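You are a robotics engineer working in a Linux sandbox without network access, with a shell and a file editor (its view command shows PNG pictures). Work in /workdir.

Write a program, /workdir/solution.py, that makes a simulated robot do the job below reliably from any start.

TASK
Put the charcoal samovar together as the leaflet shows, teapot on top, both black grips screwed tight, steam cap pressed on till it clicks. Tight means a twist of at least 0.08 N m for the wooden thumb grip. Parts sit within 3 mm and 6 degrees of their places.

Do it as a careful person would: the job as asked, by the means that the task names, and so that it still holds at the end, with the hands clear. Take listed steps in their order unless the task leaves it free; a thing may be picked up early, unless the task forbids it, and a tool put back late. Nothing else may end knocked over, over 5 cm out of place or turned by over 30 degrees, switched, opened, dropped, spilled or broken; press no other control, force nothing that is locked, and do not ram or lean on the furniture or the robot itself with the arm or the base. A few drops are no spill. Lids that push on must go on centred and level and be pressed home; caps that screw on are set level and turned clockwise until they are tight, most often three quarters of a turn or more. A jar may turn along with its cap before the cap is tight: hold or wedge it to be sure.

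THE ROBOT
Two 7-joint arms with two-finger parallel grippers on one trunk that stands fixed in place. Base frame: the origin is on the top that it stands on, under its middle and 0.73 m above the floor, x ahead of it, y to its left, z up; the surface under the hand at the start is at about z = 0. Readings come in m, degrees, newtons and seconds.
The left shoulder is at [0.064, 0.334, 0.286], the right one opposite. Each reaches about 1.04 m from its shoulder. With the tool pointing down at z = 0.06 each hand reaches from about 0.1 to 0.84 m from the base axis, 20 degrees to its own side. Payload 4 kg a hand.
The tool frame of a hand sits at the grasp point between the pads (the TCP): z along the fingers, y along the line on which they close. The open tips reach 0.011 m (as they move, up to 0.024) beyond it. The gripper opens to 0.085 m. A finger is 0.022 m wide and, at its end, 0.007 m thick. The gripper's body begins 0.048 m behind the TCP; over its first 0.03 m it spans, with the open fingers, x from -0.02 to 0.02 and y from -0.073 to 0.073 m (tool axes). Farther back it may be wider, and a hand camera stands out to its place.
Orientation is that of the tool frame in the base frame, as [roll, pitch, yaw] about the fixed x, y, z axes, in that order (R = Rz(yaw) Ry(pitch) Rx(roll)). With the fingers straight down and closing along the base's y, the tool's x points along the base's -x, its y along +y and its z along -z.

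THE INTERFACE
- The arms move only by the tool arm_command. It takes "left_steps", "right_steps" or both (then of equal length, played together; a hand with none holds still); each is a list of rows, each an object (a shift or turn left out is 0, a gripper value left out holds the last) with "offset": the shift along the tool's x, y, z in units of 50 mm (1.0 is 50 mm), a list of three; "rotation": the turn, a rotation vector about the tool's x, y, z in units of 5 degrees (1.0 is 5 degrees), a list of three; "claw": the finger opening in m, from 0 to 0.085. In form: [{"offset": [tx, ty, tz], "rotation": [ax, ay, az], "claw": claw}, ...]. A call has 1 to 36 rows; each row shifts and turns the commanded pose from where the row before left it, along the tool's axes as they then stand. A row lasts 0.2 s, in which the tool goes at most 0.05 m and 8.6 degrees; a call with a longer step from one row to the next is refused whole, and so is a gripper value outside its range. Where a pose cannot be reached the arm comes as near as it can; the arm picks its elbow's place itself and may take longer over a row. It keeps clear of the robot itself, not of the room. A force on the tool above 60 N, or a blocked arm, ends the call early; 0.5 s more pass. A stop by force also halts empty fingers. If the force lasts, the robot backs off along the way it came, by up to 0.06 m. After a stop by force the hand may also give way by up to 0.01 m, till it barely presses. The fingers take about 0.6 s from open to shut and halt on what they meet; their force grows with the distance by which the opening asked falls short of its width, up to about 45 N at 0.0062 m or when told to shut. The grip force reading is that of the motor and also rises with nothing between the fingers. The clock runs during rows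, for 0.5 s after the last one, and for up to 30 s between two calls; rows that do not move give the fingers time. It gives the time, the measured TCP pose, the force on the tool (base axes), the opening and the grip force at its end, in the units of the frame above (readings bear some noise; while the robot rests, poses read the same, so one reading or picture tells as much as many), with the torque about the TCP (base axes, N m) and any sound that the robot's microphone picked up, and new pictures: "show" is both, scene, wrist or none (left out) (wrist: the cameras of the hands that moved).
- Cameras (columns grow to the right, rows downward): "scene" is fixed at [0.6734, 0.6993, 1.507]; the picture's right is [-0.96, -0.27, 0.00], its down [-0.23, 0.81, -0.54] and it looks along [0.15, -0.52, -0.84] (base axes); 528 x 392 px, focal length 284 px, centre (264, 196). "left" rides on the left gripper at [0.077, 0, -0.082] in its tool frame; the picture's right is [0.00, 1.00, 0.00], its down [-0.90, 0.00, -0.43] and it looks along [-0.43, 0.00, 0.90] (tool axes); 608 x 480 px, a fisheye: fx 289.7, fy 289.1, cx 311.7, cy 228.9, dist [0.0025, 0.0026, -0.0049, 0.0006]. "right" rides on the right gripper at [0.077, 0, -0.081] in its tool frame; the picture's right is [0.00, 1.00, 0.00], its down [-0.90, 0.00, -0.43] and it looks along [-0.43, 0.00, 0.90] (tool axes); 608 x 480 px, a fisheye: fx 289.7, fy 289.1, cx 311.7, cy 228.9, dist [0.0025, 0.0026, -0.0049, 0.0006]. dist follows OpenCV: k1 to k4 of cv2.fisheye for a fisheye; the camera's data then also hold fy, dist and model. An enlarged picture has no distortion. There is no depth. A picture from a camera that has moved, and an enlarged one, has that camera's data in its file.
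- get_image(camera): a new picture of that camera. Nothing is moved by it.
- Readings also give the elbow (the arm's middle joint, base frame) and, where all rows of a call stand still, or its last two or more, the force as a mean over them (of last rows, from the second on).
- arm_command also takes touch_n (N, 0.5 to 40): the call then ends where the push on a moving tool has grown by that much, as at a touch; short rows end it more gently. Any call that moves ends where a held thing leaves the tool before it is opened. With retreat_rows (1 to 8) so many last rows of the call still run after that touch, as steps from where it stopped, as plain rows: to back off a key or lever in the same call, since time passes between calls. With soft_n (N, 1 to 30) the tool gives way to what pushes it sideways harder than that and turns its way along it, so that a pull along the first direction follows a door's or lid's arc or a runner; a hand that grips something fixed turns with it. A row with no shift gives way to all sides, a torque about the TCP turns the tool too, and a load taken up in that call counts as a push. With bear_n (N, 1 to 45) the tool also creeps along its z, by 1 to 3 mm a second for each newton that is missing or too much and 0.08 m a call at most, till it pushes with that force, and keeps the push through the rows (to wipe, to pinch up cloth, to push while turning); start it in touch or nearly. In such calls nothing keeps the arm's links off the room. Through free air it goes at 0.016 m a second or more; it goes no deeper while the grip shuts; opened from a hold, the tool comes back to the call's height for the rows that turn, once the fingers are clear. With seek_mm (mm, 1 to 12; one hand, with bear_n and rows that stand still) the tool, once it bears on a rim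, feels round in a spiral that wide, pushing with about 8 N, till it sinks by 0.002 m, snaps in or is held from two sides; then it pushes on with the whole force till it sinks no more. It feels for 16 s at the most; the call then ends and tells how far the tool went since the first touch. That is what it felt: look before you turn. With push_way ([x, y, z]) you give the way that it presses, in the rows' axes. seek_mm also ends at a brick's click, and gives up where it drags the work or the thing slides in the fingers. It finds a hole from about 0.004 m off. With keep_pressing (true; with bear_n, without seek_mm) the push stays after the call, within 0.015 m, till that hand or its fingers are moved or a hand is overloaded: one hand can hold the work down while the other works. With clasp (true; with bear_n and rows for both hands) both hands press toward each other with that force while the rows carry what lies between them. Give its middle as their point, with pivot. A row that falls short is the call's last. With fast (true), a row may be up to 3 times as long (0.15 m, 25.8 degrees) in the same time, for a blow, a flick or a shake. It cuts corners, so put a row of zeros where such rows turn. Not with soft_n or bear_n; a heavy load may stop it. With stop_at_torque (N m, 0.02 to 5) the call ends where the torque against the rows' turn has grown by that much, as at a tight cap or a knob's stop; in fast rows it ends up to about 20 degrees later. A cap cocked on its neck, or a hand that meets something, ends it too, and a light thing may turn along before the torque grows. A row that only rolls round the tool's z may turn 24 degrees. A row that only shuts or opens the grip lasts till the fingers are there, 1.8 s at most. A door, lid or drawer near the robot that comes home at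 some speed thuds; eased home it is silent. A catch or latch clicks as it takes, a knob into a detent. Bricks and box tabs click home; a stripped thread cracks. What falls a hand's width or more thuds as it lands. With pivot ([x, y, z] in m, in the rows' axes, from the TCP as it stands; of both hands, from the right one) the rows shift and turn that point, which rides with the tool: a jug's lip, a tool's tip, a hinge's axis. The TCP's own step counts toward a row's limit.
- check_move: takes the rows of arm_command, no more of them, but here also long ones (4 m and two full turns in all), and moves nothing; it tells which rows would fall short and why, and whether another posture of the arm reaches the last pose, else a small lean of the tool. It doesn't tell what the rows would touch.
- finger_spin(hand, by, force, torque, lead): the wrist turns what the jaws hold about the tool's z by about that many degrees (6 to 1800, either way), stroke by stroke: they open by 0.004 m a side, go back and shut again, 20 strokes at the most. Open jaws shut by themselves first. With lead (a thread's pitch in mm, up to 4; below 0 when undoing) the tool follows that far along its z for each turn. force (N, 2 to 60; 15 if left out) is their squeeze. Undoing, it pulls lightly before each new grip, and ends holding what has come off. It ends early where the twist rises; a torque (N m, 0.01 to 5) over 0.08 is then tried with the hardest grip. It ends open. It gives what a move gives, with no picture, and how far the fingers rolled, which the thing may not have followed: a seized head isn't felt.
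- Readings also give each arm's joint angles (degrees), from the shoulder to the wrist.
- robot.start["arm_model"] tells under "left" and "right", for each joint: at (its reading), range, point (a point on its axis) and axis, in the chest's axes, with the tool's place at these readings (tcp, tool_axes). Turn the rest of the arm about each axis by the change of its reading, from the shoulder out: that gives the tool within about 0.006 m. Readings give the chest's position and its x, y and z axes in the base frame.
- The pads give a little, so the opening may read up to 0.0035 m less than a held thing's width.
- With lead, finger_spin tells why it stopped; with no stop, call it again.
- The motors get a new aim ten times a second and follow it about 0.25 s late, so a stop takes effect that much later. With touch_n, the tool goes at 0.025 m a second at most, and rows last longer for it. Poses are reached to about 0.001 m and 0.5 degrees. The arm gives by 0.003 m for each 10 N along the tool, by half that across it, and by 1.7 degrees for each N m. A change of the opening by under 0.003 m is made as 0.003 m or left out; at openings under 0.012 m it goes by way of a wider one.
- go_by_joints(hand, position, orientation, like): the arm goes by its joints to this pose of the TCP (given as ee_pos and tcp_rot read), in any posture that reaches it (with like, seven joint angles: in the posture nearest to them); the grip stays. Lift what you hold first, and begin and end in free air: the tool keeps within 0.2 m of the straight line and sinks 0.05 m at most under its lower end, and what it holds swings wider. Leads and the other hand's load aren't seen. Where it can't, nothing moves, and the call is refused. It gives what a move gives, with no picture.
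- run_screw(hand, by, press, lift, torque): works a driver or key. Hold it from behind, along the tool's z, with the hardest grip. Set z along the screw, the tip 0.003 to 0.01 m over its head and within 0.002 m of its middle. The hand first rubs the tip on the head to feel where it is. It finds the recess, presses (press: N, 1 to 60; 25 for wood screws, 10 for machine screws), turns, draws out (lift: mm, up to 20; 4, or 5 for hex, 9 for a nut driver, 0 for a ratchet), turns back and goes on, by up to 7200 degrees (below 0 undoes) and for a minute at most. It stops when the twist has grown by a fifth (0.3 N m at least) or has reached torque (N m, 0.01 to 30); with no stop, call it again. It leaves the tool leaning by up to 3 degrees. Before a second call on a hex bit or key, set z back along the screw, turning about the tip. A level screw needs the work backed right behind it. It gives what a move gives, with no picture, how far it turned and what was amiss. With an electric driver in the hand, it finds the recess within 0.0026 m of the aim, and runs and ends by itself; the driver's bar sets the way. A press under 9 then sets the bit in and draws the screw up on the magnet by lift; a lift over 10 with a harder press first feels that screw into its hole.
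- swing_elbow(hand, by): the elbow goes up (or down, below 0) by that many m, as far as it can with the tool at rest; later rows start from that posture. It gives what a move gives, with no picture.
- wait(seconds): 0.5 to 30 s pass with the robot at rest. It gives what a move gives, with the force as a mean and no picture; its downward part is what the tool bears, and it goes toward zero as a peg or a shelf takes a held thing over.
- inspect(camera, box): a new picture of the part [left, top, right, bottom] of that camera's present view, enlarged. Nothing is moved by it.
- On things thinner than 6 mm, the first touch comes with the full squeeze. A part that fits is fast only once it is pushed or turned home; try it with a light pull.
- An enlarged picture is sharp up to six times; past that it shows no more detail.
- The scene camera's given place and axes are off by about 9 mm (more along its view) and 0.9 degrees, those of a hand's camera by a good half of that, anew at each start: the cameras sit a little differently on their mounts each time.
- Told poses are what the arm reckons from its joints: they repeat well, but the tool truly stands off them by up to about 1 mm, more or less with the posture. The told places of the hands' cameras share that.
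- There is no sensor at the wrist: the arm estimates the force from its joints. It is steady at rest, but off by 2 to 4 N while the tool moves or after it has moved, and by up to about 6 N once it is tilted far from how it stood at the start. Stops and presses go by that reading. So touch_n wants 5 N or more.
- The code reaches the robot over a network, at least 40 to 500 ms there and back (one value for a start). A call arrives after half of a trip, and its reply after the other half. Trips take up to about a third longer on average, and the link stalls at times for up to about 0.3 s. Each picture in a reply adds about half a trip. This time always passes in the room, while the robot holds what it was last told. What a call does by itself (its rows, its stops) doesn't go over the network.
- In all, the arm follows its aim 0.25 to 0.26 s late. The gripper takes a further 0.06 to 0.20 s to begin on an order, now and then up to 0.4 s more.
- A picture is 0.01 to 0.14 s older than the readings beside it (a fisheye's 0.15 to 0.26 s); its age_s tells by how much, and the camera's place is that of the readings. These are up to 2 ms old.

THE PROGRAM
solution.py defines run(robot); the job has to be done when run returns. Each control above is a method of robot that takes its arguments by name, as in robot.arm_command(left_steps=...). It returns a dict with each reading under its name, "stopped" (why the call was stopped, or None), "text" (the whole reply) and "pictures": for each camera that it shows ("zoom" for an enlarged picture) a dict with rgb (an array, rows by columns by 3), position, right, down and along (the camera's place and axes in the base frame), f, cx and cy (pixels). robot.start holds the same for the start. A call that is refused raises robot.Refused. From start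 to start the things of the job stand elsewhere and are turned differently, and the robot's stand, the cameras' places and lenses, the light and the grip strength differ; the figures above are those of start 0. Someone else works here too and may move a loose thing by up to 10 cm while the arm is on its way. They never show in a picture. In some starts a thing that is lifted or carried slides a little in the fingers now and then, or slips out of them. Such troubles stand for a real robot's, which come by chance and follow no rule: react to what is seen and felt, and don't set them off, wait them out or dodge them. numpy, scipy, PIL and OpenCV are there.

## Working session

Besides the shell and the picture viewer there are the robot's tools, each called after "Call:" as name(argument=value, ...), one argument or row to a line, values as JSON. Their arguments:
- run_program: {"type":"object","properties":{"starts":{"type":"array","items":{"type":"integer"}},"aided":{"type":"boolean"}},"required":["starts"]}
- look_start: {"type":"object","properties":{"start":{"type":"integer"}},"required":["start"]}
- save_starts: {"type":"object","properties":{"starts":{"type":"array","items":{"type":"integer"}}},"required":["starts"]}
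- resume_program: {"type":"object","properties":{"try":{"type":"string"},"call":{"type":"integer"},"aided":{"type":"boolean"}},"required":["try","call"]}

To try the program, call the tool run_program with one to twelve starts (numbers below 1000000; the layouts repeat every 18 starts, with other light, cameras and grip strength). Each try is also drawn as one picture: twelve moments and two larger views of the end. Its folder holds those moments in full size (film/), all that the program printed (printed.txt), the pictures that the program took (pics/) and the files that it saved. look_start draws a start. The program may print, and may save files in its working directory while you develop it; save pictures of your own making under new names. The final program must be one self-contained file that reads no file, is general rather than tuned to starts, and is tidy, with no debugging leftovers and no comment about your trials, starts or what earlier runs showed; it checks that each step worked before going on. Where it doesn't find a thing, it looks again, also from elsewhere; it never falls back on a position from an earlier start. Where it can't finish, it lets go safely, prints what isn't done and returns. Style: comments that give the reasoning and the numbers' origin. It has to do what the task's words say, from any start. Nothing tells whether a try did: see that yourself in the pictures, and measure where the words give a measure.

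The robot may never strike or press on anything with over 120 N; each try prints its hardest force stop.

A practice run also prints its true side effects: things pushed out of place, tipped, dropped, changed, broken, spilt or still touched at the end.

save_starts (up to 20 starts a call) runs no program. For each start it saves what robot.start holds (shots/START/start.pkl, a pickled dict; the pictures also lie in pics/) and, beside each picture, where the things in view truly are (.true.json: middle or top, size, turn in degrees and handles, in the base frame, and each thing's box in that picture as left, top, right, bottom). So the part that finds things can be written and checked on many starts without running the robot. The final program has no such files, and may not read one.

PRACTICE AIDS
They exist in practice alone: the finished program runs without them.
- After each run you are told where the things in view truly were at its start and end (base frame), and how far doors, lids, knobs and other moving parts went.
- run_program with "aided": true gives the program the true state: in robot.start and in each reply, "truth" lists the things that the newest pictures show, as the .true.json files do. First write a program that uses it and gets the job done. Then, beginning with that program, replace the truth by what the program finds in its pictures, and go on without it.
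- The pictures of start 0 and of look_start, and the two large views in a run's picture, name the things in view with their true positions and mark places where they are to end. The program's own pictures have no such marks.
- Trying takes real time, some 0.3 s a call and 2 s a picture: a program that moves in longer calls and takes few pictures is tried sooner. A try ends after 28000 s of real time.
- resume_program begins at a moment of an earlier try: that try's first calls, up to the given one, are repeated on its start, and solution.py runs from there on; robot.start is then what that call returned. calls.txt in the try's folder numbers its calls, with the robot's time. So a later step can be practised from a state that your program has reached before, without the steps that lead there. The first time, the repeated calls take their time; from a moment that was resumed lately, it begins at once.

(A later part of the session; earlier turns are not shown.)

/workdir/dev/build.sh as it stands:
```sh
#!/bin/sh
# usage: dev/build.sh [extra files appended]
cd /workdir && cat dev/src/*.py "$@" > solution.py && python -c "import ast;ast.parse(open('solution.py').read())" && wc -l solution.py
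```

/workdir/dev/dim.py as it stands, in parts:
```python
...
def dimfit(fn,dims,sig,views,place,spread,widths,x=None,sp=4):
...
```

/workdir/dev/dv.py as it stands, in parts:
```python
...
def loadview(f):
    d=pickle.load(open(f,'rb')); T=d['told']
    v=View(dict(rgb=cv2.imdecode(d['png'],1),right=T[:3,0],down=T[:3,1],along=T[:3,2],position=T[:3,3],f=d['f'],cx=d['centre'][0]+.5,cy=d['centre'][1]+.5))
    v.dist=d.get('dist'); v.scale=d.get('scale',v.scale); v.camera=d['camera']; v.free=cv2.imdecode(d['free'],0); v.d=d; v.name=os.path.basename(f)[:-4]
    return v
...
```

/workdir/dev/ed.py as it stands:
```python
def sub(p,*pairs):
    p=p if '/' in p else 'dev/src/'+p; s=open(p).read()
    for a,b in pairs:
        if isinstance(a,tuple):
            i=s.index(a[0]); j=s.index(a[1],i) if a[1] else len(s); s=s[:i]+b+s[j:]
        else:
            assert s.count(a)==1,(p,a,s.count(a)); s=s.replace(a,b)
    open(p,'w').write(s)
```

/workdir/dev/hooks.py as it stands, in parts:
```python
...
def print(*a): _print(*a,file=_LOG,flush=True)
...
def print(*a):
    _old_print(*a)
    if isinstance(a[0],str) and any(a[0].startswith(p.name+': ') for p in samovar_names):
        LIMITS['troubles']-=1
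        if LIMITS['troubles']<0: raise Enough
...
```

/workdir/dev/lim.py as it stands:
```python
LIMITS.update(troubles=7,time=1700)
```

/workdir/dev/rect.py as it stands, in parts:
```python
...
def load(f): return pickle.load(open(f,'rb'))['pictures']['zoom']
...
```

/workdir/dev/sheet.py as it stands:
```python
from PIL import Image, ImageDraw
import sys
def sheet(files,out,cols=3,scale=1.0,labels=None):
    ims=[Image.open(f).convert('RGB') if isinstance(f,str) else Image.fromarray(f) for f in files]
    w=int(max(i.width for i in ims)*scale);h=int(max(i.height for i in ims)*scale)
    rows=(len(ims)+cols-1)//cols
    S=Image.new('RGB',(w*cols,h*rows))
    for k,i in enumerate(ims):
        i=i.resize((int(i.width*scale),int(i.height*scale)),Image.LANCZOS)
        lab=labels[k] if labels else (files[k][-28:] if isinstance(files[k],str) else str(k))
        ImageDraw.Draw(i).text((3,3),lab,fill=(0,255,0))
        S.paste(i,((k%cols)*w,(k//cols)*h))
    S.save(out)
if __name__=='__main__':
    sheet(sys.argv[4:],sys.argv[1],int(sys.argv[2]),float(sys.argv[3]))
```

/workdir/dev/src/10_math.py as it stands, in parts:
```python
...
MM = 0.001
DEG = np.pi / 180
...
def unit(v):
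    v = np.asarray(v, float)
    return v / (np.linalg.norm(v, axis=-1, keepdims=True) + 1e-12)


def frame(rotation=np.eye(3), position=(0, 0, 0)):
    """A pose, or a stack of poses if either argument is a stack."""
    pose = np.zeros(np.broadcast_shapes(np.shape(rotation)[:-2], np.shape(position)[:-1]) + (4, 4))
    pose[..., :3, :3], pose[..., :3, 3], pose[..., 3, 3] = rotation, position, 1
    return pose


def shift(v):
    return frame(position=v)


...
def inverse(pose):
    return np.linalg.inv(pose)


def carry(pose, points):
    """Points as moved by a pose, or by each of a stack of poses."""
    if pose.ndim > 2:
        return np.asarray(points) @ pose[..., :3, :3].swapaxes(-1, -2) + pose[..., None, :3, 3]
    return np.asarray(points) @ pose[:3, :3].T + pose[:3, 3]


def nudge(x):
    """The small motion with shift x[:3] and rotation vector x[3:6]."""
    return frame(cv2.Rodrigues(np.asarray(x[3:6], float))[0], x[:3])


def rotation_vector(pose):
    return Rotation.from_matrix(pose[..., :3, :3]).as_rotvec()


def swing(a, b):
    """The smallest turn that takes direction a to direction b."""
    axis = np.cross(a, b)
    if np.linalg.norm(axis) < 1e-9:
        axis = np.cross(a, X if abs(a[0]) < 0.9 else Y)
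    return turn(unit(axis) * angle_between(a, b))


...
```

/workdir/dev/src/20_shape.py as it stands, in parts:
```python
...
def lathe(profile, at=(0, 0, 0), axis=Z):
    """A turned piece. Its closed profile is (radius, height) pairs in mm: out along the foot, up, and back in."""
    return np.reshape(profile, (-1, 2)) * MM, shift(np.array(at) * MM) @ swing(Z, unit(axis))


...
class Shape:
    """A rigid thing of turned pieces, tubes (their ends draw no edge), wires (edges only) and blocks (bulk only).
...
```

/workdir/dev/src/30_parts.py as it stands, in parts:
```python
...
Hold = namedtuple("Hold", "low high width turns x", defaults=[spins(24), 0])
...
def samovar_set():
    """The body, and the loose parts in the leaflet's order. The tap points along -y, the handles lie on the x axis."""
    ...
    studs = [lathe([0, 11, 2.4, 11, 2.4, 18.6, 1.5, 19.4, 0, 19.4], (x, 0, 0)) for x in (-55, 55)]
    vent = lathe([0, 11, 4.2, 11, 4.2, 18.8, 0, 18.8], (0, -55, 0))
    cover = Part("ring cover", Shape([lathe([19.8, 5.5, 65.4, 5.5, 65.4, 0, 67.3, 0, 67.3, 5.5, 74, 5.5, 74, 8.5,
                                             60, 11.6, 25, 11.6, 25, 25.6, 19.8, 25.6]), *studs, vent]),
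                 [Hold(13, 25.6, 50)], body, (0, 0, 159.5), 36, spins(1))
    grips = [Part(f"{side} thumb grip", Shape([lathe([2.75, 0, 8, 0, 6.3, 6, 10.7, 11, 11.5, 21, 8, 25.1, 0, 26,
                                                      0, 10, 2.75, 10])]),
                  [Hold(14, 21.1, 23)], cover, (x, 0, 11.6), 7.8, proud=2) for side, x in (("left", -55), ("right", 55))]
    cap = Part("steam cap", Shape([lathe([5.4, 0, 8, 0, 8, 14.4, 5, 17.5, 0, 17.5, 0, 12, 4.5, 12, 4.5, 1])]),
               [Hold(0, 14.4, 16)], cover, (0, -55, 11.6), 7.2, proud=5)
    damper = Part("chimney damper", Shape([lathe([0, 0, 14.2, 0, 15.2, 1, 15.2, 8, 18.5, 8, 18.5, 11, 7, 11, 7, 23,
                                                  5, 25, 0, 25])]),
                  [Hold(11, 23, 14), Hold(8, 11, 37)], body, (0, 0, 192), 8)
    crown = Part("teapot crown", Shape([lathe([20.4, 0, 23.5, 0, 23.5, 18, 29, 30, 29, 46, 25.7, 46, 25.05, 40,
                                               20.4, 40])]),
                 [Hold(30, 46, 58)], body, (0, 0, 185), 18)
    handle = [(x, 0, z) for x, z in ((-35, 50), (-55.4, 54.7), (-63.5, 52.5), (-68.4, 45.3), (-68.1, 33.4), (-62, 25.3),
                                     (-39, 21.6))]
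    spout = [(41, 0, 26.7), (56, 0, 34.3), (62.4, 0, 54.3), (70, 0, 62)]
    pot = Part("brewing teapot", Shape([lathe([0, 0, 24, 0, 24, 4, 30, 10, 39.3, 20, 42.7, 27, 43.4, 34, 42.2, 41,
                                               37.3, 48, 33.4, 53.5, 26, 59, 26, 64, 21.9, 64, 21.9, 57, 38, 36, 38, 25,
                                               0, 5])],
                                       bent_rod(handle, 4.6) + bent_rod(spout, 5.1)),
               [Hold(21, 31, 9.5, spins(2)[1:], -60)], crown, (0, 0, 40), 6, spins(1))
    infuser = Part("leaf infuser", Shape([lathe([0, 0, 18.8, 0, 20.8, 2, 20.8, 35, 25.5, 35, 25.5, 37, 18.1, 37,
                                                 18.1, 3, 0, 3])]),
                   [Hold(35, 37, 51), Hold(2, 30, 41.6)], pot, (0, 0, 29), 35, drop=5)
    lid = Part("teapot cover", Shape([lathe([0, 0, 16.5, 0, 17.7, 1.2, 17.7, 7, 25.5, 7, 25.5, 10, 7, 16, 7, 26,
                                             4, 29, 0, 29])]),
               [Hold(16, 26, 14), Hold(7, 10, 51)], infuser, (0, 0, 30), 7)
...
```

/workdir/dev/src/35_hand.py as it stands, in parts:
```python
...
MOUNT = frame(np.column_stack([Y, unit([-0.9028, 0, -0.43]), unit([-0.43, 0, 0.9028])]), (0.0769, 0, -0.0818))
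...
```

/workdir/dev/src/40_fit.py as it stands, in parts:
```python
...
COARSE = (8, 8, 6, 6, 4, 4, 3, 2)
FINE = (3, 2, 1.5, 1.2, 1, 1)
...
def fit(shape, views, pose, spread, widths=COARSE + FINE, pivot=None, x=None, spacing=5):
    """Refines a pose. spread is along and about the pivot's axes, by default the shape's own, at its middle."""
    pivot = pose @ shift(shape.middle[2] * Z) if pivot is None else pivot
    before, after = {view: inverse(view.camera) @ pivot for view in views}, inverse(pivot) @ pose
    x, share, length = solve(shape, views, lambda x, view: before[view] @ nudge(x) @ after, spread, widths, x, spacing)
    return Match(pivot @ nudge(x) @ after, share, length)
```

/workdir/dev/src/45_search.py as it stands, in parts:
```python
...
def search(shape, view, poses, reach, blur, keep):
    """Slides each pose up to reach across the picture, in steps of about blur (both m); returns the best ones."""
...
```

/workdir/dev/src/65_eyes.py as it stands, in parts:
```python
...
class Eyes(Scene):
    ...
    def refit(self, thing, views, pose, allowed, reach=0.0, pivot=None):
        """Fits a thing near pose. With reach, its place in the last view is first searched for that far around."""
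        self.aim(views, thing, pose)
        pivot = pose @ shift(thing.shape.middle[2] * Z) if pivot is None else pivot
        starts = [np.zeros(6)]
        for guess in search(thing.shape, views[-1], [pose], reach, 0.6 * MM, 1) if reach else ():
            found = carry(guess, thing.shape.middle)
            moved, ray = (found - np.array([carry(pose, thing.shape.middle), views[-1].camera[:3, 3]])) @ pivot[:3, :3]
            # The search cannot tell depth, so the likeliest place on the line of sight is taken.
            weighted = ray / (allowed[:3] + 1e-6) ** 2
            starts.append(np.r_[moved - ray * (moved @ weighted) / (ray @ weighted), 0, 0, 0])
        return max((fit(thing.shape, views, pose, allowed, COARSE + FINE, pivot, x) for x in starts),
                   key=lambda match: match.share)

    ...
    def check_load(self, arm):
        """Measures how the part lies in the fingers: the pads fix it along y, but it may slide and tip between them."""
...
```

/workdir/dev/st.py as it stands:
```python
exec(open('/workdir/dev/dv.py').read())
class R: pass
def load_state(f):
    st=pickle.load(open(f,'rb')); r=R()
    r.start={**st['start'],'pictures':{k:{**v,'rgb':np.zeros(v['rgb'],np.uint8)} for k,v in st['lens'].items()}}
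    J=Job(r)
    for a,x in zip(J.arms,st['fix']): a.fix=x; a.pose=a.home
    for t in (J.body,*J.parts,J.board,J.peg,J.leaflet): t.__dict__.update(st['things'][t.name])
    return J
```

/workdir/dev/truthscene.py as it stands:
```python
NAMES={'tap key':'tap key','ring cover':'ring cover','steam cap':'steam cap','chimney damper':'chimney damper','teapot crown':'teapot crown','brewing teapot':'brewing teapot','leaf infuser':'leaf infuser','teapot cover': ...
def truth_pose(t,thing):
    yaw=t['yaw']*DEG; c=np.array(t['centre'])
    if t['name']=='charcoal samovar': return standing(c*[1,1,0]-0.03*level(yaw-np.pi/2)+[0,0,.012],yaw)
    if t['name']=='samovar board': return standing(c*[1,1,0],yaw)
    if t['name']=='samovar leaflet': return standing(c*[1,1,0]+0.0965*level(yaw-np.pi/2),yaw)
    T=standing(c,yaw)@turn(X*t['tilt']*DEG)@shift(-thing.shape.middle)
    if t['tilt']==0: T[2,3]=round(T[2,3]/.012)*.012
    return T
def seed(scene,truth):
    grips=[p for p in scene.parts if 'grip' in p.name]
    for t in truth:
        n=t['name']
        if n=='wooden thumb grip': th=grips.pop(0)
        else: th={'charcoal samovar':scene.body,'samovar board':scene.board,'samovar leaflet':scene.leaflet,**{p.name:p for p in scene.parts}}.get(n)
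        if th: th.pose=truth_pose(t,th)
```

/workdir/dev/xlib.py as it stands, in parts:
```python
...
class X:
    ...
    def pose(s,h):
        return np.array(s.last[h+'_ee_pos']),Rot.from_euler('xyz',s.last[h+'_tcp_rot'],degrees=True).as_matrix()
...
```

View /workdir/viz/a.png

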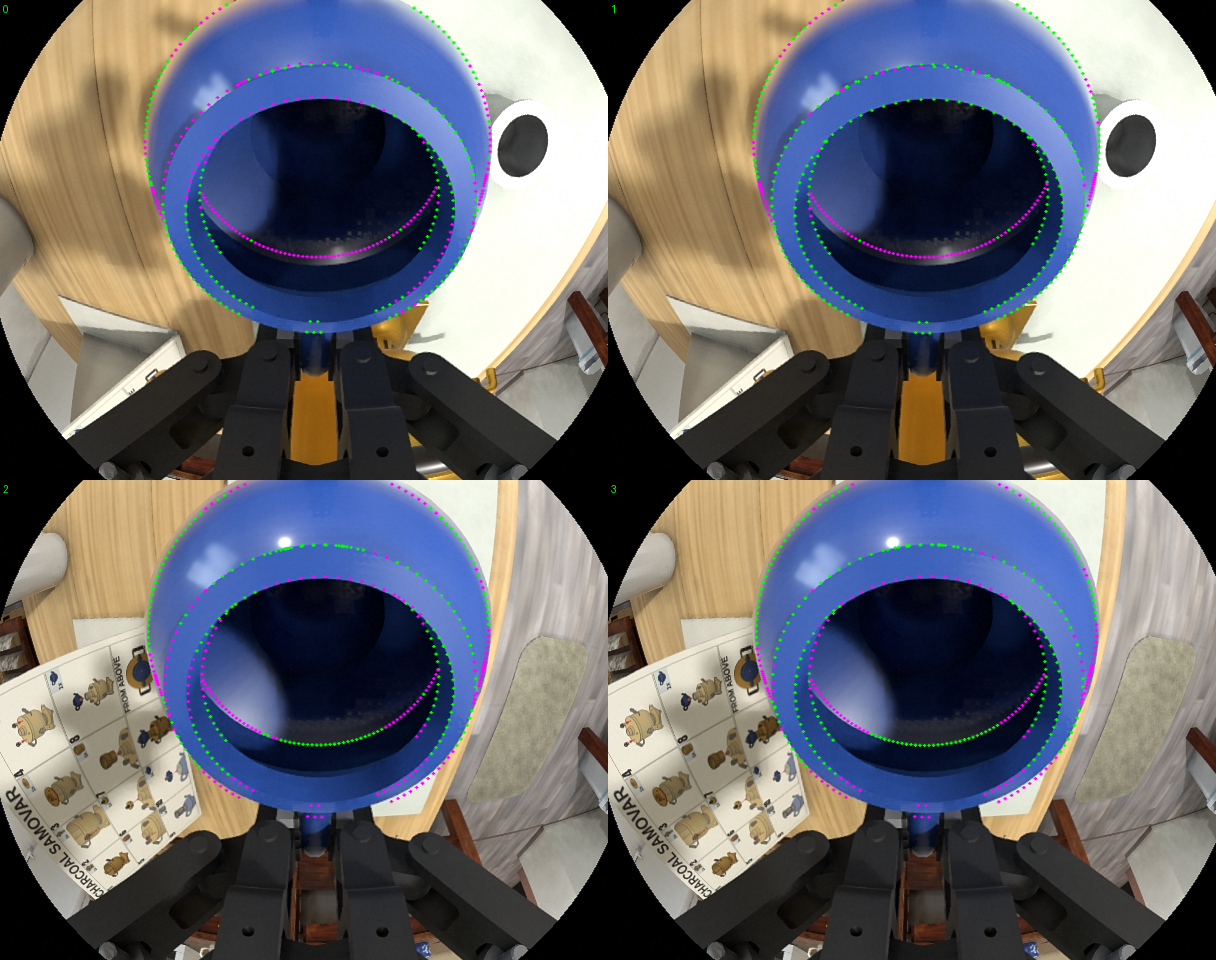

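```bash
cd /workdir; export OMP_NUM_THREADS=1; cat dev/dim.py; python - <<'E'
import json
for t in json.load(open('shots/0/pics/000_scene.true.json'))['things']: print(t['name'],t['size'],t['foot_top_z'])
E
cat > /tmp/a.py <<'E'
exec(open('/workdir/dev/dv.py').read())
np.set_printoptions(precision=1)
body,parts=samovar_set(); pot=parts[7]
allowed = np.r_[np.array([2, 0.5, 1]) * MM, np.array([0.3, 3, 0.5]) * DEG]
vs=[loadview(glob.glob(f'runs/{r}/{n}_held*.pkl')[0]) for r,n in (('023_start4',115),('031_start3',150),('034_start2',118),('034_start8',131),('034_start8',145),('034_start8',159))]
for z in (57,57.5,58,58.5,59,59.5,60):
    prof=pot.shape.edged[0][0].copy(); prof[13,1]=z*MM
    sh=Shape([(prof,pot.shape.edged[0][1])],pot.shape.tubes)
    print(z,[round(fit(sh,[v],v.d['prior'],allowed,FINE,v.d['pivot']).share,2) for v in vs],[round(fit(sh,[v],v.d['prior'],allowed,COARSE+FINE,v.d['pivot']).share,2) for v in vs])
E
python /tmp/a.py
```

```text
exec(open('/workdir/dev/dv.py').read())
from scipy.spatial import cKDTree
def dimfit(fn,dims,sig,views,place,spread,widths,x=None,sp=4):
    keys=[k for k in dims if sig.get(k,1)>0]; d=dict(dims); d0=dict(dims)
    spread=np.array(spread,float); x=np.zeros(len(spread)) if x is None else np.array(x); loose=np.flatnonzero(spread)
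    S=np.r_[spread[loose],[sig.get(k,1) for k in keys]]
    for w in widths:
        sh=fn(**d); shs=[fn(**{**d,k:d[k]+0.002}) for k in keys]
        N=np.diag(S**-2.); g=-np.r_[x[loose],[d[k]-d0[k] for k in keys]]/S**2; rep=[]
        for v in views:
            T=place(x,v); p,px,ac,l,o=v.outline(sh,T,sp)
            if not len(p): continue
            s,off=v.crossings(px,ac,int(2.5*w+1)); near=s*np.exp(-.5*(off/w)**2)
            if w<2: near=near*(near==near.max(1,keepdims=True))
            W=near.sum(1); m=(near*off).sum(1)/(W+1e-9); W=l*W/(W+.3)/max(1,w/2)**2
            J=[((v.pixels(carry(place(x+1e-5*np.eye(len(x))[i],v),p))-px)*ac).sum(1)/1e-5 for i in loose]
            for s2 in shs:
                p2,px2,*_=v.outline(s2,T,sp); dd,i=cKDTree(p2).query(p); J.append(((px2[i]-px)*ac).sum(1)/0.002*(dd<2e-5))
            J=np.array(J).T; N+=J.T@(J*W[:,None]); g+=J.T@(W*m); rep.append('%.2f/%.2f'%(W.sum()/l.sum(),np.sqrt(W@m**2/W.sum())))
        dx=np.linalg.solve(N,g); x[loose]+=dx[:len(loose)]
        for k,e in zip(keys,dx[len(loose):]): d[k]+=e
    sd=np.sqrt(np.diag(np.linalg.inv(N)))[len(loose):]
    print(' '.join(rep)); print(', '.join('%s=%.2f(%.2f)'%(k,d[k],s) for k,s in zip(keys,sd)))
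    return x,d
def mask_fingers(v):
    pass
charcoal samovar [0.211, 0.208, 0.2] [0.012, 0.212]
tap key [0.034, 0.018, 0.059] [0.012, 0.071]
ring cover [0.148, 0.148, 0.026] [0.012, 0.038]
chimney damper [0.037, 0.037, 0.025] [0.012, 0.037]
teapot crown [0.058, 0.058, 0.046] [0.012, 0.058]
brewing teapot [0.148, 0.086, 0.066] [0.012, 0.078]
leaf infuser [0.051, 0.051, 0.037] [0.012, 0.049]
teapot cover [0.051, 0.051, 0.029] [0.012, 0.041]
wooden thumb grip [0.023, 0.023, 0.026] [0.012, 0.038]
wooden thumb grip [0.023, 0.023, 0.026] [0.012, 0.038]
steam cap [0.016, 0.016, 0.017] [0.012, 0.029]
samovar leaflet [0.42, 0.193, 0.265] [0.0, 0.265]
samovar board [0.92, 0.33, 0.036] [0.0, 0.036]
57 [np.float64(0.7), np.float64(0.75), np.float64(0.73), np.float64(0.72), np.float64(0.69), np.float64(0.68)] [np.float64(0.52), np.float64(0.75), np.float64(0.73), np.float64(0.43), np.float64(0.46), np.float64(0.47)]
57.5 [np.float64(0.67), np.float64(0.72), np.float64(0.66), np.float64(0.69), np.float64(0.66), np.float64(0.66)] [np.float64(0.5), np.float64(0.72), np.float64(0.66), np.float64(0.43), np.float64(0.46), np.float64(0.46)]
58 [np.float64(0.61), np.float64(0.65), np.float64(0.6), np.float64(0.66), np.float64(0.63), np.float64(0.63)] [np.float64(0.49), np.float64(0.65), np.float64(0.59), np.float64(0.42), np.float64(0.45), np.float64(0.45)]
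58.5 [np.float64(0.59), np.float64(0.59), np.float64(0.56), np.float64(0.66), np.float64(0.62), np.float64(0.62)] [np.float64(0.48), np.float64(0.59), np.float64(0.56), np.float64(0.42), np.float64(0.44), np.float64(0.44)]
59 [np.float64(0.59), np.float64(0.57), np.float64(0.54), np.float64(0.65), np.float64(0.62), np.float64(0.62)] [np.float64(0.48), np.float64(0.57), np.float64(0.54), np.float64(0.41), np.float64(0.43), np.float64(0.44)]
59.5 [np.float64(0.59), np.float64(0.56), np.float64(0.53), np.float64(0.65), np.float64(0.62), np.float64(0.62)] [np.float64(0.48), np.float64(0.56), np.float64(0.52), np.float64(0.41), np.float64(0.43), np.float64(0.44)]
60 [np.float64(0.59), np.float64(0.55), np.float64(0.53), np.float64(0.65), np.float64(0.63), np.float64(0.62)] [np.float64(0.48), np.float64(0.55), np.float64(0.52), np.float64(0.4), np.float64(0.43), np.float64(0.44)]
```

```bash
cd /workdir; export OMP_NUM_THREADS=1; cat > /tmp/a.py <<'E'
exec(open('/workdir/dev/dim.py').read())
np.set_printoptions(precision=1)
import re
fs=[]
for f in glob.glob('runs/0[23]*/log.txt'):
    L=open(f).read().splitlines()
    for a,b in zip(L,L[1:]):
        m=re.search(r'(\d+_held_steam_cap)',b)
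        if m and 'sink' in a and 'False' in a and '023_start2' not in f and '022' not in f: fs.append(f[:-7]+m[1]+'.pkl')
vs=[loadview(f) for f in fs]; print(len(vs))
def fn(r,h1,r2,h,rc,ri,hc): return Shape([lathe([rc,0,r,0,r,h1,r2,h,0,h,0,12,ri,12,ri,hc])])
D=dict(r=8,h1=14.4,r2=5,h=17.5,rc=5.4,ri=4.5,hc=1)
for v in vs:
    al=np.r_[np.array([2, 0.5, 1]) * MM, np.array([0.3, 3, 0.5]) * DEG]
    m=fit(fn(**D),[v],v.d['prior'],al,COARSE+FINE,v.d['pivot']); v.P=inverse(v.camera)@v.d['pose']; pr=inverse(v.camera)@v.d['prior']
    c=carry(v.P,[0,0,.009]); c0=carry(pr,[0,0,.009]); v.P=shift(unit(c)*(np.linalg.norm(c0)-np.linalg.norm(c)))@v.P
    v.piv=frame(swing(Z,unit(c))[:3,:3],carry(v.P,[0,0,.009]))
idx={id(v):k for k,v in enumerate(vs)}
def place(x,v): k=idx[id(v)]; return v.piv@nudge(x[6*k:6*k+6])@inverse(v.piv)@v.P
sp=np.tile([1e-3,1e-3,.5e-3,.03,.03,.03],len(vs))
dimfit(fn,D,dict(ri=0,hc=0),vs,place,sp,(4,3,2,2,1.5,1.2,1,1))
E
python /tmp/a.py
```

```text
9
0.72/0.39 0.71/0.29 0.73/0.18 0.69/0.35 0.68/0.34 0.59/0.63 0.70/0.34 0.68/0.26 0.65/0.34
r=7.97(0.01), h1=14.02(0.03), r2=5.00(0.01), h=17.05(0.04), rc=5.32(0.01)
```

```bash
cd /workdir; export OMP_NUM_THREADS=1; python - <<'E'
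exec(open('dev/ed.py').read())
sub('30_parts.py',("[5.4, 0, 8, 0, 8, 14.4, 5, 17.5, 0, 17.5, 0, 12,","[5.3, 0, 8, 0, 8, 14, 5, 17, 0, 17, 0, 12,"),("Hold(0, 14.4, 16)","Hold(0, 14, 16)"),
("""21.9, 57, 38, 36, 38, 25,
                                               0, 5])],""","""21.9, 57, 34, 45, 38.5, 33,
                                               35, 21, 24, 9, 0, 5])],"""))
sub('65_eyes.py',("        starts = [np.zeros(6)]\n","        # Coarse rounds draw a fit in from farther, but may also draw a good one off to a neighbouring edge.\n        starts = [(FINE, np.zeros(6)), (COARSE + FINE, np.zeros(6))]\n"),
("starts.append(np.r_[moved - ray * (moved @ weighted) / (ray @ weighted), 0, 0, 0])","starts.append((COARSE + FINE, np.r_[moved - ray * (moved @ weighted) / (ray @ weighted), 0, 0, 0]))"),
("allowed, COARSE + FINE, pivot, x) for x in starts)","allowed, widths, pivot, x) for widths, x in starts)"))
E
cat > /tmp/a.py <<'E'
# recovery of the held fit from wrong priors
exec(open('/workdir/dev/st.py').read())
np.set_printoptions(precision=1)
J=load_state(glob.glob('runs/034_start8/state*bearings.pkl')[0]); rng=np.random.default_rng(0)
for p in J.parts: p.pose=None
J.body.pose=J.peg.pose=None
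for r,n in (('023_start4',115),('031_start3',150),('034_start2',118),('034_start8',131),('034_start8',159)):
    v=loadview(glob.glob(f'runs/{r}/{n}_held*.pkl')[0]); d=v.d; pot=J.pot; a=J.arms[0]
    allowed = d['allowed']; true=fit(pot.shape,[v],d['prior'],allowed,FINE,d['pivot']); a.pose=v.told@inverse(MOUNT); a.opening=.0099; a.load=pot; a.look=lambda *k:v
    out=[]
    for dx,dz,rot in ((0,0,0),(0,0,3),(0,0,-3),(0,0,6),(0,0,-6),(0,0,12),(0,0,-12),(0,0,25),(0,3,0),(0,-3,0),(3,0,0),(-3,0,3),(0,-6,8)):
        a.held=inverse(a.pose)@d['pivot']@nudge([dx*MM,0,dz*MM,0,rot*DEG,0])@inverse(d['pivot'])@true.pose
        try: J.check_load(a); e=inverse(true.pose)@a.pose@a.held; out.append('%.1f/%.1f'%(np.linalg.norm(e[:3,3])*1e3,np.linalg.norm(rotation_vector(e))/DEG))
        except Trouble: out.append('lost')
    print(r,n,'%.2f'%true.share,out)
E
python /tmp/a.py
```

```text
023_start4 115 0.75 ['0.1/0.1', '0.1/0.1', '0.1/0.1', '0.1/0.1', '0.1/0.1', '0.1/0.1', '0.1/0.1', '0.1/0.1', '0.1/0.1', '0.1/0.1', '0.1/0.1', '0.0/0.1', '0.2/0.2']
031_start3 150 0.75 ['0.1/0.1', '0.1/0.1', '0.1/0.1', '0.1/0.1', '0.1/0.1', '0.1/0.1', '0.1/0.1', '0.0/0.1', '0.0/0.0', '0.1/0.1', '0.1/0.1', '0.1/0.1', '0.2/0.2']
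034_start2 118 0.76 ['0.0/0.0', '0.0/0.0', '0.0/0.0', '0.0/0.0', '0.0/0.0', '0.0/0.0', '0.0/0.0', '0.0/0.0', '0.0/0.0', '0.0/0.1', '0.0/0.0', '0.1/0.1', '0.1/0.2']
034_start8 131 0.82 ['0.0/0.0', '0.0/0.0', '0.0/0.0', '0.0/0.0', '0.0/0.0', '0.0/0.0', '0.0/0.0', '0.0/0.0', '0.0/0.0', '0.0/0.0', '0.0/0.0', '0.0/0.0', '3.4/7.0']
034_start8 159 0.77 ['0.0/0.0', '0.0/0.0', '0.0/0.0', '0.0/0.0', '0.0/0.0', '0.0/0.0', '0.0/0.0', '0.0/0.0', '0.0/0.0', '0.0/0.0', '0.0/0.0', '0.0/0.0', 'lost']
```

```bash
cd /workdir; dev/build.sh dev/truthscene.py dev/hooks.py dev/lim.py
```

```text
2144 solution.py
```

Call:
run_program(
  starts=[5,17,13,9],
  aided=true,
)

```text
start 5: the program ran to its end; ended at 883 s after 477 calls; force stops 0; side effects: none; picture: runs/035_start5/film.png
truly, at the start (base frame, m): charcoal samovar middle [0.525, -0.004, 0.112], turned 132.0 degrees; tap key middle [0.573, -0.276, 0.042], turned 136.0 degrees; ring cover middle [0.757, -0.18, 0.025], turned 7.0 degrees; chimney damper middle [0.625, -0.345, 0.025], turned 121.0 degrees; teapot crown middle [0.415, 0.104, 0.035], turned -53.0 degrees; brewing teapot middle [0.28, 0.141, 0.045], turned 74.0 degrees; leaf infuser middle [0.391, 0.25, 0.031], turned -135.0 degrees; teapot cover middle [0.165, 0.294, 0.027], turned -165.0 degrees; wooden thumb grip middle [0.699, -0.426, 0.025], turned 165.0 degrees; wooden thumb grip middle [0.433, -0.332, 0.011], turned 93.0 degrees; steam cap middle [0.771, -0.361, 0.021], turned 58.0 degrees; samovar leaflet middle [0.415, -0.548, 0.133], turned 148.0 degrees; samovar board middle [0.464, -0.033, 0.018], turned 134.0 degrees
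truly, at the end (base frame, m): charcoal samovar middle [0.525, -0.004, 0.112], turned 132.0 degrees; tap key middle [0.576, 0.043, 0.12], turned 132.0 degrees; ring cover middle [0.503, -0.024, 0.184], turned 133.0 degrees; chimney damper middle [0.502, -0.025, 0.217], turned 118.0 degrees; teapot crown middle [0.503, -0.024, 0.22], turned -55.0 degrees; brewing teapot middle [0.505, -0.024, 0.27], turned 132.0 degrees; leaf infuser middle [0.505, -0.024, 0.285], turned -139.0 degrees; teapot cover middle [0.504, -0.025, 0.311], turned 147.0 degrees; wooden thumb grip middle [0.541, -0.064, 0.196], turned 164.0 degrees; wooden thumb grip middle [0.466, 0.016, 0.196], turned 40.0 degrees; steam cap middle [0.543, 0.014, 0.192], turned 55.0 degrees; samovar leaflet middle [0.415, -0.548, 0.133], turned 148.0 degrees
['The samovar is put together.', 'END t883 cpu 132']

start 17: the program ran to its end; ended at 749 s after 401 calls; force stops 0; side effects: sv knob2 is still touched; picture: runs/035_start17/film.png
truly, at the start (base frame, m): charcoal samovar middle [0.436, -0.06, 0.112], turned 133.0 degrees; tap key middle [0.606, 0.065, 0.03], turned -91.0 degrees; ring cover middle [0.563, -0.229, 0.025], turned -124.0 degrees; chimney damper middle [0.696, -0.419, 0.025], turned -90.0 degrees; teapot crown middle [0.47, 0.151, 0.035], turned 147.0 degrees; brewing teapot middle [0.283, 0.09, 0.045], turned 169.0 degrees; leaf infuser middle [0.329, 0.32, 0.031], turned -119.0 degrees; teapot cover middle [0.365, 0.229, 0.027], turned 166.0 degrees; wooden thumb grip middle [0.792, -0.163, 0.025], turned -136.0 degrees; wooden thumb grip middle [0.54, -0.416, 0.013], turned 88.0 degrees; steam cap middle [0.684, -0.196, 0.021], turned -138.0 degrees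; samovar leaflet middle [0.397, -0.509, 0.133], turned 151.0 degrees; samovar board middle [0.461, -0.036, 0.018], turned 133.0 degrees
truly, at the end (base frame, m): charcoal samovar middle [0.437, -0.076, 0.112], turned 122.0 degrees; ring cover middle [0.496, -0.177, 0.057], turned 138.0 degrees; teapot crown middle [0.47, 0.152, 0.035], turned 147.0 degrees; brewing teapot middle [0.283, 0.09, 0.045], turned 169.0 degrees; leaf infuser middle [0.329, 0.32, 0.031], turned -119.0 degrees; teapot cover middle [0.365, 0.23, 0.027], turned 166.0 degrees; wooden thumb grip middle [0.791, -0.162, 0.025], turned -136.0 degrees; wooden thumb grip middle [0.531, -0.213, 0.082], turned -103.0 degrees; steam cap middle [0.683, -0.195, 0.021], turned -138.0 degrees; samovar board middle [0.46, -0.036, 0.018], turned 133.0 degrees; samovar leaflet middle [0.397, -0.509, 0.133], turned 151.0 degrees
['left thumb grip: it does not go in', 'END t749 cpu 105']

start 13: the program ran to its end; ended at 963 s after 520 calls; force stops 0; side effects: none; picture: runs/035_start13/film.png
truly, at the start (base frame, m): charcoal samovar middle [0.432, -0.063, 0.112], turned 135.0 degrees; tap key middle [0.769, -0.333, 0.042], turned -152.0 degrees; ring cover middle [0.583, -0.244, 0.025], turned 135.0 degrees; chimney damper middle [0.834, -0.225, 0.025], turned -144.0 degrees; teapot crown middle [0.284, 0.332, 0.035], turned -178.0 degrees; brewing teapot middle [0.287, 0.117, 0.045], turned 146.0 degrees; leaf infuser middle [0.506, 0.095, 0.031], turned 20.0 degrees; teapot cover middle [0.462, 0.209, 0.021], turned -24.0 degrees; wooden thumb grip middle [0.719, -0.22, 0.025], turned 100.0 degrees; wooden thumb grip middle [0.771, -0.244, 0.025], turned -32.0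 degrees; steam cap middle [0.404, -0.262, 0.009], turned 114.0 degrees; samovar board middle [0.456, -0.039, 0.018], turned 135.0 degrees; samovar leaflet middle [0.404, -0.526, 0.133], turned 134.0 degrees
truly, at the end (base frame, m): charcoal samovar middle [0.432, -0.063, 0.112], turned 135.0 degrees; tap key middle [0.481, -0.015, 0.12], turned 135.0 degrees; ring cover middle [0.411, -0.085, 0.184], turned 136.0 degrees; teapot crown middle [0.411, -0.084, 0.22], turned -178.0 degrees; brewing teapot middle [0.411, -0.085, 0.27], turned 135.0 degrees; leaf infuser middle [0.41, -0.085, 0.285], turned 18.0 degrees; teapot cover middle [0.411, -0.085, 0.311], turned -37.0 degrees; wooden thumb grip middle [0.45, -0.123, 0.196], turned 86.0 degrees; wooden thumb grip middle [0.371, -0.046, 0.196], turned -75.0 degrees; steam cap middle [0.449, -0.045, 0.192], turned -1.0 degrees; samovar leaflet middle [0.404, -0.526, 0.133], turned 134.0 degrees
['The samovar is put together.', 'END t963 cpu 140']

start 9: the program ran to its end; ended at 1055 s after 568 calls; force stops 1, the hardest at 60 N; side effects: none; picture: runs/035_start9/film.png
truly, at the start (base frame, m): charcoal samovar middle [0.447, -0.095, 0.112], turned -53.0 degrees; tap key middle [0.772, -0.311, 0.042], turned 44.0 degrees; ring cover middle [0.579, -0.285, 0.025], turned 118.0 degrees; chimney damper middle [0.725, -0.132, 0.025], turned -107.0 degrees; teapot crown middle [0.482, 0.186, 0.03], turned -140.0 degrees; brewing teapot middle [0.194, 0.135, 0.045], turned -166.0 degrees; leaf infuser middle [0.298, -0.01, 0.031], turned 63.0 degrees; teapot cover middle [0.228, 0.304, 0.027], turned 139.0 degrees; wooden thumb grip middle [0.849, -0.246, 0.025], turned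 0.0 degrees; wooden thumb grip middle [0.71, -0.379, 0.025], turned -103.0 degrees; steam cap middle [0.632, -0.021, 0.021], turned -56.0 degrees; samovar board middle [0.469, -0.053, 0.018], turned 136.0 degrees; samovar leaflet middle [0.429, -0.472, 0.133], turned 135.0 degrees
truly, at the end (base frame, m): charcoal samovar middle [0.453, -0.098, 0.112], turned -52.0 degrees; tap key middle [0.456, -0.154, 0.023], turned 17.0 degrees; ring cover middle [0.476, -0.078, 0.184], turned -51.0 degrees; teapot crown middle [0.477, -0.079, 0.22], turned -149.0 degrees; brewing teapot middle [0.477, -0.078, 0.27], turned -52.0 degrees; leaf infuser middle [0.476, -0.078, 0.285], turned 57.0 degrees; teapot cover middle [0.476, -0.079, 0.311], turned 133.0 degrees; wooden thumb grip middle [0.442, -0.036, 0.196], turned -94.0 degrees; steam cap middle [0.434, -0.113, 0.192], turned -61.0 degrees; samovar board middle [0.469, -0.053, 0.018], turned 136.0 degrees; samovar leaflet middle [0.429, -0.472, 0.133], turned 135.0 degrees
['teapot cover: the tap key is not seen on its seat', 'END t1054 cpu 165']
```

```bash
cd /workdir; sh dev/lg.sh 035 | awk '/^==/{p=($2~/start17|start9/)} p'
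```

```text
== /workdir/runs/035_start17/log.txt
t102 bearings, fix ['[-0.1  1.6 12. ] [-0.4  0.3 -0.2]', '[-6.7 -2.6  0. ] [-0.5 -0.4  0.1]'] ['[-0.   0.5  0. ] [0.  0.  0.4]', '[-0.6 -1.4  0. ] [0.  0.  0.2]']
  t108 022_spot FOUND thumb grip 0.76 335 | thumb grip 0.76 335 TRUE [ 0.  0. -0.] tilt 180/180
t286 tap key right cost 1.79 w 4 lean 0 tip [-0.  0. 51.] seat
  077_tap_key sh 0.48 len 1150 d [-0.8  1.   0.4] [0.5 0.  0. ] TRUE [-0. -0. -0.] tilt 0/0 dyaw 180
    key aside 0.2 up 0.3 ang 0.2 due 0.2
t330 ring cover right cost 1.36 w 50 lean 0 tip [ 0.  0. 14.] seat
    cover aside 0.2 up -0.3 ang 0.2 due 0.2
t378 left thumb grip right cost 4.21 w 23 lean 40 tip [ 5. -3. 15.] REST
  089_examine_left_thumb_grip anew 0.76 737 d [ 0.4  0.4 -0. ] [ 0.  0. -0.] TRUE [ 0.  1. -0.] tilt 180/180
  092_examine_left_thumb_grip anew 0.70 652 d [ 1.9 -2.7 -6.5] [-15.9 -29.6   0.9] TRUE [ 1. -0.  1.] tilt 71/71
t412 left thumb grip right cost 3.97 w 23 lean 41 tip [-2.  1. 10.] seat
  093_examine_left_thumb_grip anew 0.76 687 d [1.2 0.7 0.9] [ 0.5  0.9 -0. ] TRUE [0. 1. 0.] tilt 72/71
    grip aside 0.6 up 4.2 ang 1.1 due 0.5
left thumb grip: it sits 0.6 mm aside, 4.2 mm high and 1 degrees askew
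t458 left thumb grip right cost 1.52 w 23 lean 1 tip [ 0.  0. 11.] seat
  104_held_left_thumb_grip sh 0.19 len 271 d [-1.4  0.2  1.5] [-0. -0. -0.] TRUE [-2.  2. -2.] tilt 1/18
  LOAD MOVED [-2.2 -3.4  0. ] [-14.8   9.1  -0.3]  TRUE [-1.  1. -1.] tilt 18/18
  106_samovar_body sh 0.22 len 346 d [-0.1 -0.2 -0. ] [ 0.  0. -0.] TRUE [-0.6 -0. ] 1
  107_ring_cover sh 0.23 len 550 d [-0.1 -0.3 -0. ] [0.  0.  1.7] TRUE [ 40. -56. -28.] tilt 0/26 dyaw 16
left thumb grip: the ring cover is no longer where it was
  sink True [ 3.9  1.  21.6] F [-0.5, -1.1, 0.3] op 22.7
  sink True [ 1.8  0.1 42.7] F [3.9, -0.9, -1.3] op 24.0
  sink True [ 1.6  2.3 41.4] F [1.6, -0.7, 1.2] op 24.0
  sink True [ 1.8 -0.  43.2] F [0.5, 0.5, 2.8] op 24.0
  sink True [ 1.8  0.5 43.2] F [0.9, -0.2, 3.4] op 24.0
  sink True [-0.6  0.6 45.7] F [1.3, 0.9, 3.3] op 22.7
left thumb grip: it does not go in
  sink True [ 6.9 -4.  52.8] F [-0.3, 1.9, -0.6] op 23.2
  sink True [ 4.3 -3.6 38.9] F [1.1, 1.0, -0.7] op 24.0
  sink True [ 0.9 -0.7 41.1] F [2.1, -0.6, 2.1] op 24.0
  sink True [-0.5 -0.3 41.7] F [1.1, 0.4, 1.1] op 24.0
  sink True [ 1.4 -1.  43.5] F [0.6, 1.0, 0.5] op 24.0
  sink True [ 0.7  0.6 42.8] F [0.4, 2.6, 0.0] op 23.5
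left thumb grip: it does not go in
  sink True [ 1.4 -2.7 46.9] F [-0.6, 2.4, 0.0] op 22.5
  sink True [ 1.4 -2.  46.2] F [0.2, 1.3, 0.4] op 22.5
  sink True [ 0.3 -1.9 45.2] F [0.6, 0.6, -0.5] op 22.5
  sink True [ 1.6 -2.1 45.8] F [0.7, 0.9, -0.5] op 22.5
  sink True [ 0.3  0.3 43.2] F [0.5, 0.4, 0.3] op 22.5
  sink True [ 0.   0.  41.8] F [0.2, 2.1, -1.5] op 22.5
left thumb grip: it does not go in
  sink True [ 1.9 -3.  26.9] F [0.7, -0.5, 0.5] op 22.5
  sink True [ 1.6 -3.  26.9] F [-0.2, 0.6, 0.5] op 22.5
  sink True [ 0.9 -1.7 29.1] F [2.2, -2.1, 1.8] op 22.5
  sink True [ 1.8 -1.7 30.5] F [1.6, 0.9, 1.3] op 22.5
  sink True [-0.1 -1.2 32.7] F [2.2, 1.2, 0.3] op 22.5
  sink True [ 0.9 -0.6 30.3] F [1.3, 0.9, -0.6] op 22.5
left thumb grip: it does not go in
  sink True [ 0.4 -0.8 29.9] F [1.2, -0.1, 0.4] op 22.5
  sink True [ 0.9 -0.5 30.8] F [1.2, 0.4, 0.8] op 22.5
  sink True [ 0.3 -0.4 31.2] F [-0.4, 1.7, -0.7] op 22.5
  sink True [-0.3 -0.9 32.2] F [0.8, -1.6, 1.3] op 22.5
  sink True [ 0.  -0.1 32.3] F [0.3, 1.0, -0.1] op 22.5
  sink True [ 0.6  0.7 31.8] F [1.1, 2.1, 0.2] op 22.5
left thumb grip: it does not go in
  sink True [ 0.5  0.2 31.6] F [2.5, 0.0, 1.8] op 22.5
  sink True [-0.1  0.5 33.1] F [0.3, 2.1, 1.7] op 22.5
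  sink True [-0.2 -0.8 32.6] F [2.1, 0.8, -0.9] op 22.5
  sink True [-0.4  0.  32.8] F [1.2, 0.7, 0.0] op 22.5
  sink True [ 0.2 -0.2 33.2] F [-0.8, 0.8, 0.4] op 22.5
  sink True [ 0.7  0.  32.7] F [0.3, 0.8, 1.1] op 22.5
left thumb grip: it does not go in
END t749 cpu 105
empty spots 27
== /workdir/runs/035_start9/log.txt
t91 bearings, fix ['[-3.6  0.8 -3.4] [-0.2 -0.4 -0.2]', '[ 7.3 -0.9  4.4] [0.1 0.2 0.1]'] ['[-1.4  0.8  0. ] [ 0.   0.  -0.1]', '[-1.6  0.5  0. ] [0.  0.  0.1]']
  t148 027_spot FOUND apot crown 0.85 1854 TRUE [ 3. -1.  0.] tilt 22/22
t172 tap key right cost 2.54 w 4 lean 10 tip [ 1. -0. 51.] seat
  042_tap_key sh 0.47 len 922 d [-0.2 -0.3  0.8] [ 0.  -0.1  0. ] TRUE [ 1. -1. -1.] tilt 0/0 dyaw -0
    key aside 0.9 up -0.3 ang 0.5 due 0.9
t210 ring cover right cost 1.36 w 50 lean 0 tip [ 0. -0. 14.] seat
    cover aside 0.6 up -0.3 ang 0.3 due 0.6
t255 left thumb grip right cost 1.44 w 23 lean 0 tip [-0.  0. 11.] seat
    grip aside 0.4 up 2.5 ang 0.3 due 0.2
    t 399.8 right STOP twist ['fingers rolled: 41.0'] F [0.0, -0.5, -0.7] op 0.0348
    t 414.1 right STOP twist ['fingers rolled: 9.0'] F [0.5, -0.8, -1.1] op 0.0344
t426 right thumb grip right cost 2.16 w 23 lean 20 tip [ 2. -0. 13.] seat
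  068_examine_right_thumb_grip anew 0.80 846 d [-0.6  0.1  0. ] [-0. -0.  0.] TRUE [ 409. -216. -171.] tilt 0/0
    grip aside 0.5 up 2.4 ang 1.1 due 1.1
    t 566.4 right STOP twist ['fingers rolled: 42.0'] F [0.7, -0.2, -1.1] op 0.0344
    t 571.7 right STOP the force on the tool passed its limit at 60 N (the readings are from after the stop); the ['fingers rolled: 2.0'] F [2.8, -3.4, -0.7] op 0.02
right thumb grip: the right arm was stopped (the force on the tool passed its limit at 60 N (the readings are from after the stop); the commanded pose is now the mea
    t 598.6 right STOP twist ['fingers rolled: 2.0'] F [-0.4, -0.2, -1.4] op 0.0344
    t 611.9 right STOP twist ['fingers rolled: 2.0'] F [1.1, 0.4, -0.2] op 0.0344
t624 steam cap right cost 1.99 w 16 lean 0 tip [-0.  0.  3.] seat
    cap aside 0.5 up 1.4 ang 0.5 due 0.3
    t 689.7 right STOP  ['heard: snap'] F [-5.9, -2.9, 20.0] op 0.0
t699 chimney damper right cost 1.74 w 14 lean 0 tip [-0. -0. 14.] seat
    damper aside 0.7 up 0.3 ang 0.1 due 0.7
t737 teapot crown left cost 1.23 w 58 lean 12 tip [ 0.  0. 34.] seat
  102_examine_teapot_crown anew 0.80 2487 d [-1.2  1.3 -0.1] [ 0.2 -0.5  0. ] TRUE [ 0. -0. -0.] tilt 21/21
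    crown aside 0.5 up 0.1 ang 0.2 due 0.5
t779 brewing teapot right cost 1.37 w 10 lean 0 tip [-60.   0.  19.] seat
  elbow right [ 0.25 -0.21  0.64] -> [ 0.18 -0.18  0.66] lean 0
  sink False [-1.4  0.   0.1] F [0.0, 2.3, 2.4] op 10.0
    teapot aside 1.2 up 0.5 ang 0.5 due 0.4
t836 leaf infuser right cost 4.15 w 51 lean 0 tip [-0. -0. 32.] seat
    infuser aside 0.8 up 0.5 ang 0.1 due 0.7
t880 teapot cover right cost 1.44 w 14 lean 0 tip [-0. -0. 18.] seat
    cover aside 0.8 up 0.6 ang 0.1 due 0.3
  141_tap_key sh 0.12 len 158 d [ 0.5  2.4 -0. ] [ 0.   0.  -2.3]
teapot cover: the tap key is not seen on its seat
  148_tap_key sh 0.13 len 162 d [ 0.7 -2.1  0. ] [0.  0.  1.4]
teapot cover: the tap key is not seen on its seat
  155_tap_key sh 0.12 len 149 d [-2.6 -0.4  0. ] [ 0.  0. -1.]
teapot cover: the tap key is not seen on its seat
  162_tap_key sh 0.09 len 106 d [ 2.7 -0.4  0. ] [ 0.   0.  -1.4]
teapot cover: the tap key is not seen on its seat
  169_tap_key sh 0.09 len 120 d [-0.1  3.3 -0. ] [0.  0.  5.4]
teapot cover: the tap key is not seen on its seat
  176_tap_key sh 0.12 len 144 d [-2.9 -0.7  0. ] [0.  0.  0.3]
teapot cover: the tap key is not seen on its seat
  183_tap_key sh 0.10 len 154 d [-0.8 -1.8  0. ] [ 0.   0.  -3.5]
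teapot cover: the tap key is not seen on its seat
END t1054 cpu 165
empty spots 2
```

```bash
cd /workdir; export OMP_NUM_THREADS=1; cat dev/tt.py | head -20; python dev/tt.py 035_start9 "tap key" "charcoal samovar" "ring cover" | cut -c1-200 | head -60; grep -n " 5[5-9][0-9]\.[0-9] s" runs/035_start9/calls.txt | cut -d: -f2 | tr '\n' ';'; grep -B3 -A3 "4.2 mm high" runs/035_start17/log.txt | cut -c1-200;  grep -h "MISFIT.*grip" runs/0[23]*/log.txt | awk '{print $8}' | tr '\n' ' '
```

```text
import pickle,glob,sys
last={}
for f in sorted(glob.glob('runs/%03d_*/[0-9]*.pkl'%int(sys.argv[1])),key=lambda f:int(f.split('/')[-1].split('_')[0])):
    T=pickle.load(open(f,'rb')).get('truth') or ()
    for t in T:
        n=t['name']
        if not any(k in n for k in sys.argv[2:]): continue
        s=(t['centre'],t['yaw'],t['tilt'])
        if last.get(n)!=s: print(f.split('/')[-1][:28],n,s)
        last[n]=s
271 552.9 s arm_command;272 566.4 s finger_spin;273 568.3 s arm_command;274 571.7 s finger_spin;275 572.7 s arm_command;276 575.0 s arm_command;277 576.5 s arm_command;278 576.8 s check_move;279 578.9 s arm_command;280 579.1 s inspect;281 579.7 s check_move;282 582.0 s arm_command;283 583.4 s arm_command;284 586.7 s arm_command;285 598.6 s finger_spin;  sink True [-0.1  0.3  2.1] F [0.5, -0.5, 3.2] op 22.5
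  100_left_thumb_grip sh 0.60 len 1530 d [-0.2 -0.4  2. ] [-1.   0.4  0. ] TRUE [0. 0. 2.] tilt 1/0
  MISFIT left thumb grip aside 0.6 up 4.2 ang 1.1 due 0.5
left thumb grip: it sits 0.6 mm aside, 4.2 mm high and 1 degrees askew
  102_samovar_body sh 0.82 len 1478 d [ 0.3 -0.4 -0. ] [ 0.   0.  -0.2] TRUE [-0.8 -0.1] 1
t458 call 238 ADVANCE left thumb grip
t458 cpu 97 PLAN left thumb grip right cost 1.52 w 23 lean 1 tip [ 0.  0. 11.] seat
2.8 2.6 2.9 2.7 2.4 2.2 3.2 1.4 2.2 2.3 2.5 2.2 4.2 3.6 1.4 2.5 2.4 Traceback (most recent call last):
  File "/workdir/dev/tt.py", line 3, in <module>
    for f in sorted(glob.glob('runs/%03d_*/[0-9]*.pkl'%int(sys.argv[1])),key=lambda f:int(f.split('/')[-1].split('_')[0])):
                                                       ~~~^^^^^^^^^^^^^
ValueError: invalid literal for int() with base 10: '035_start9'
```

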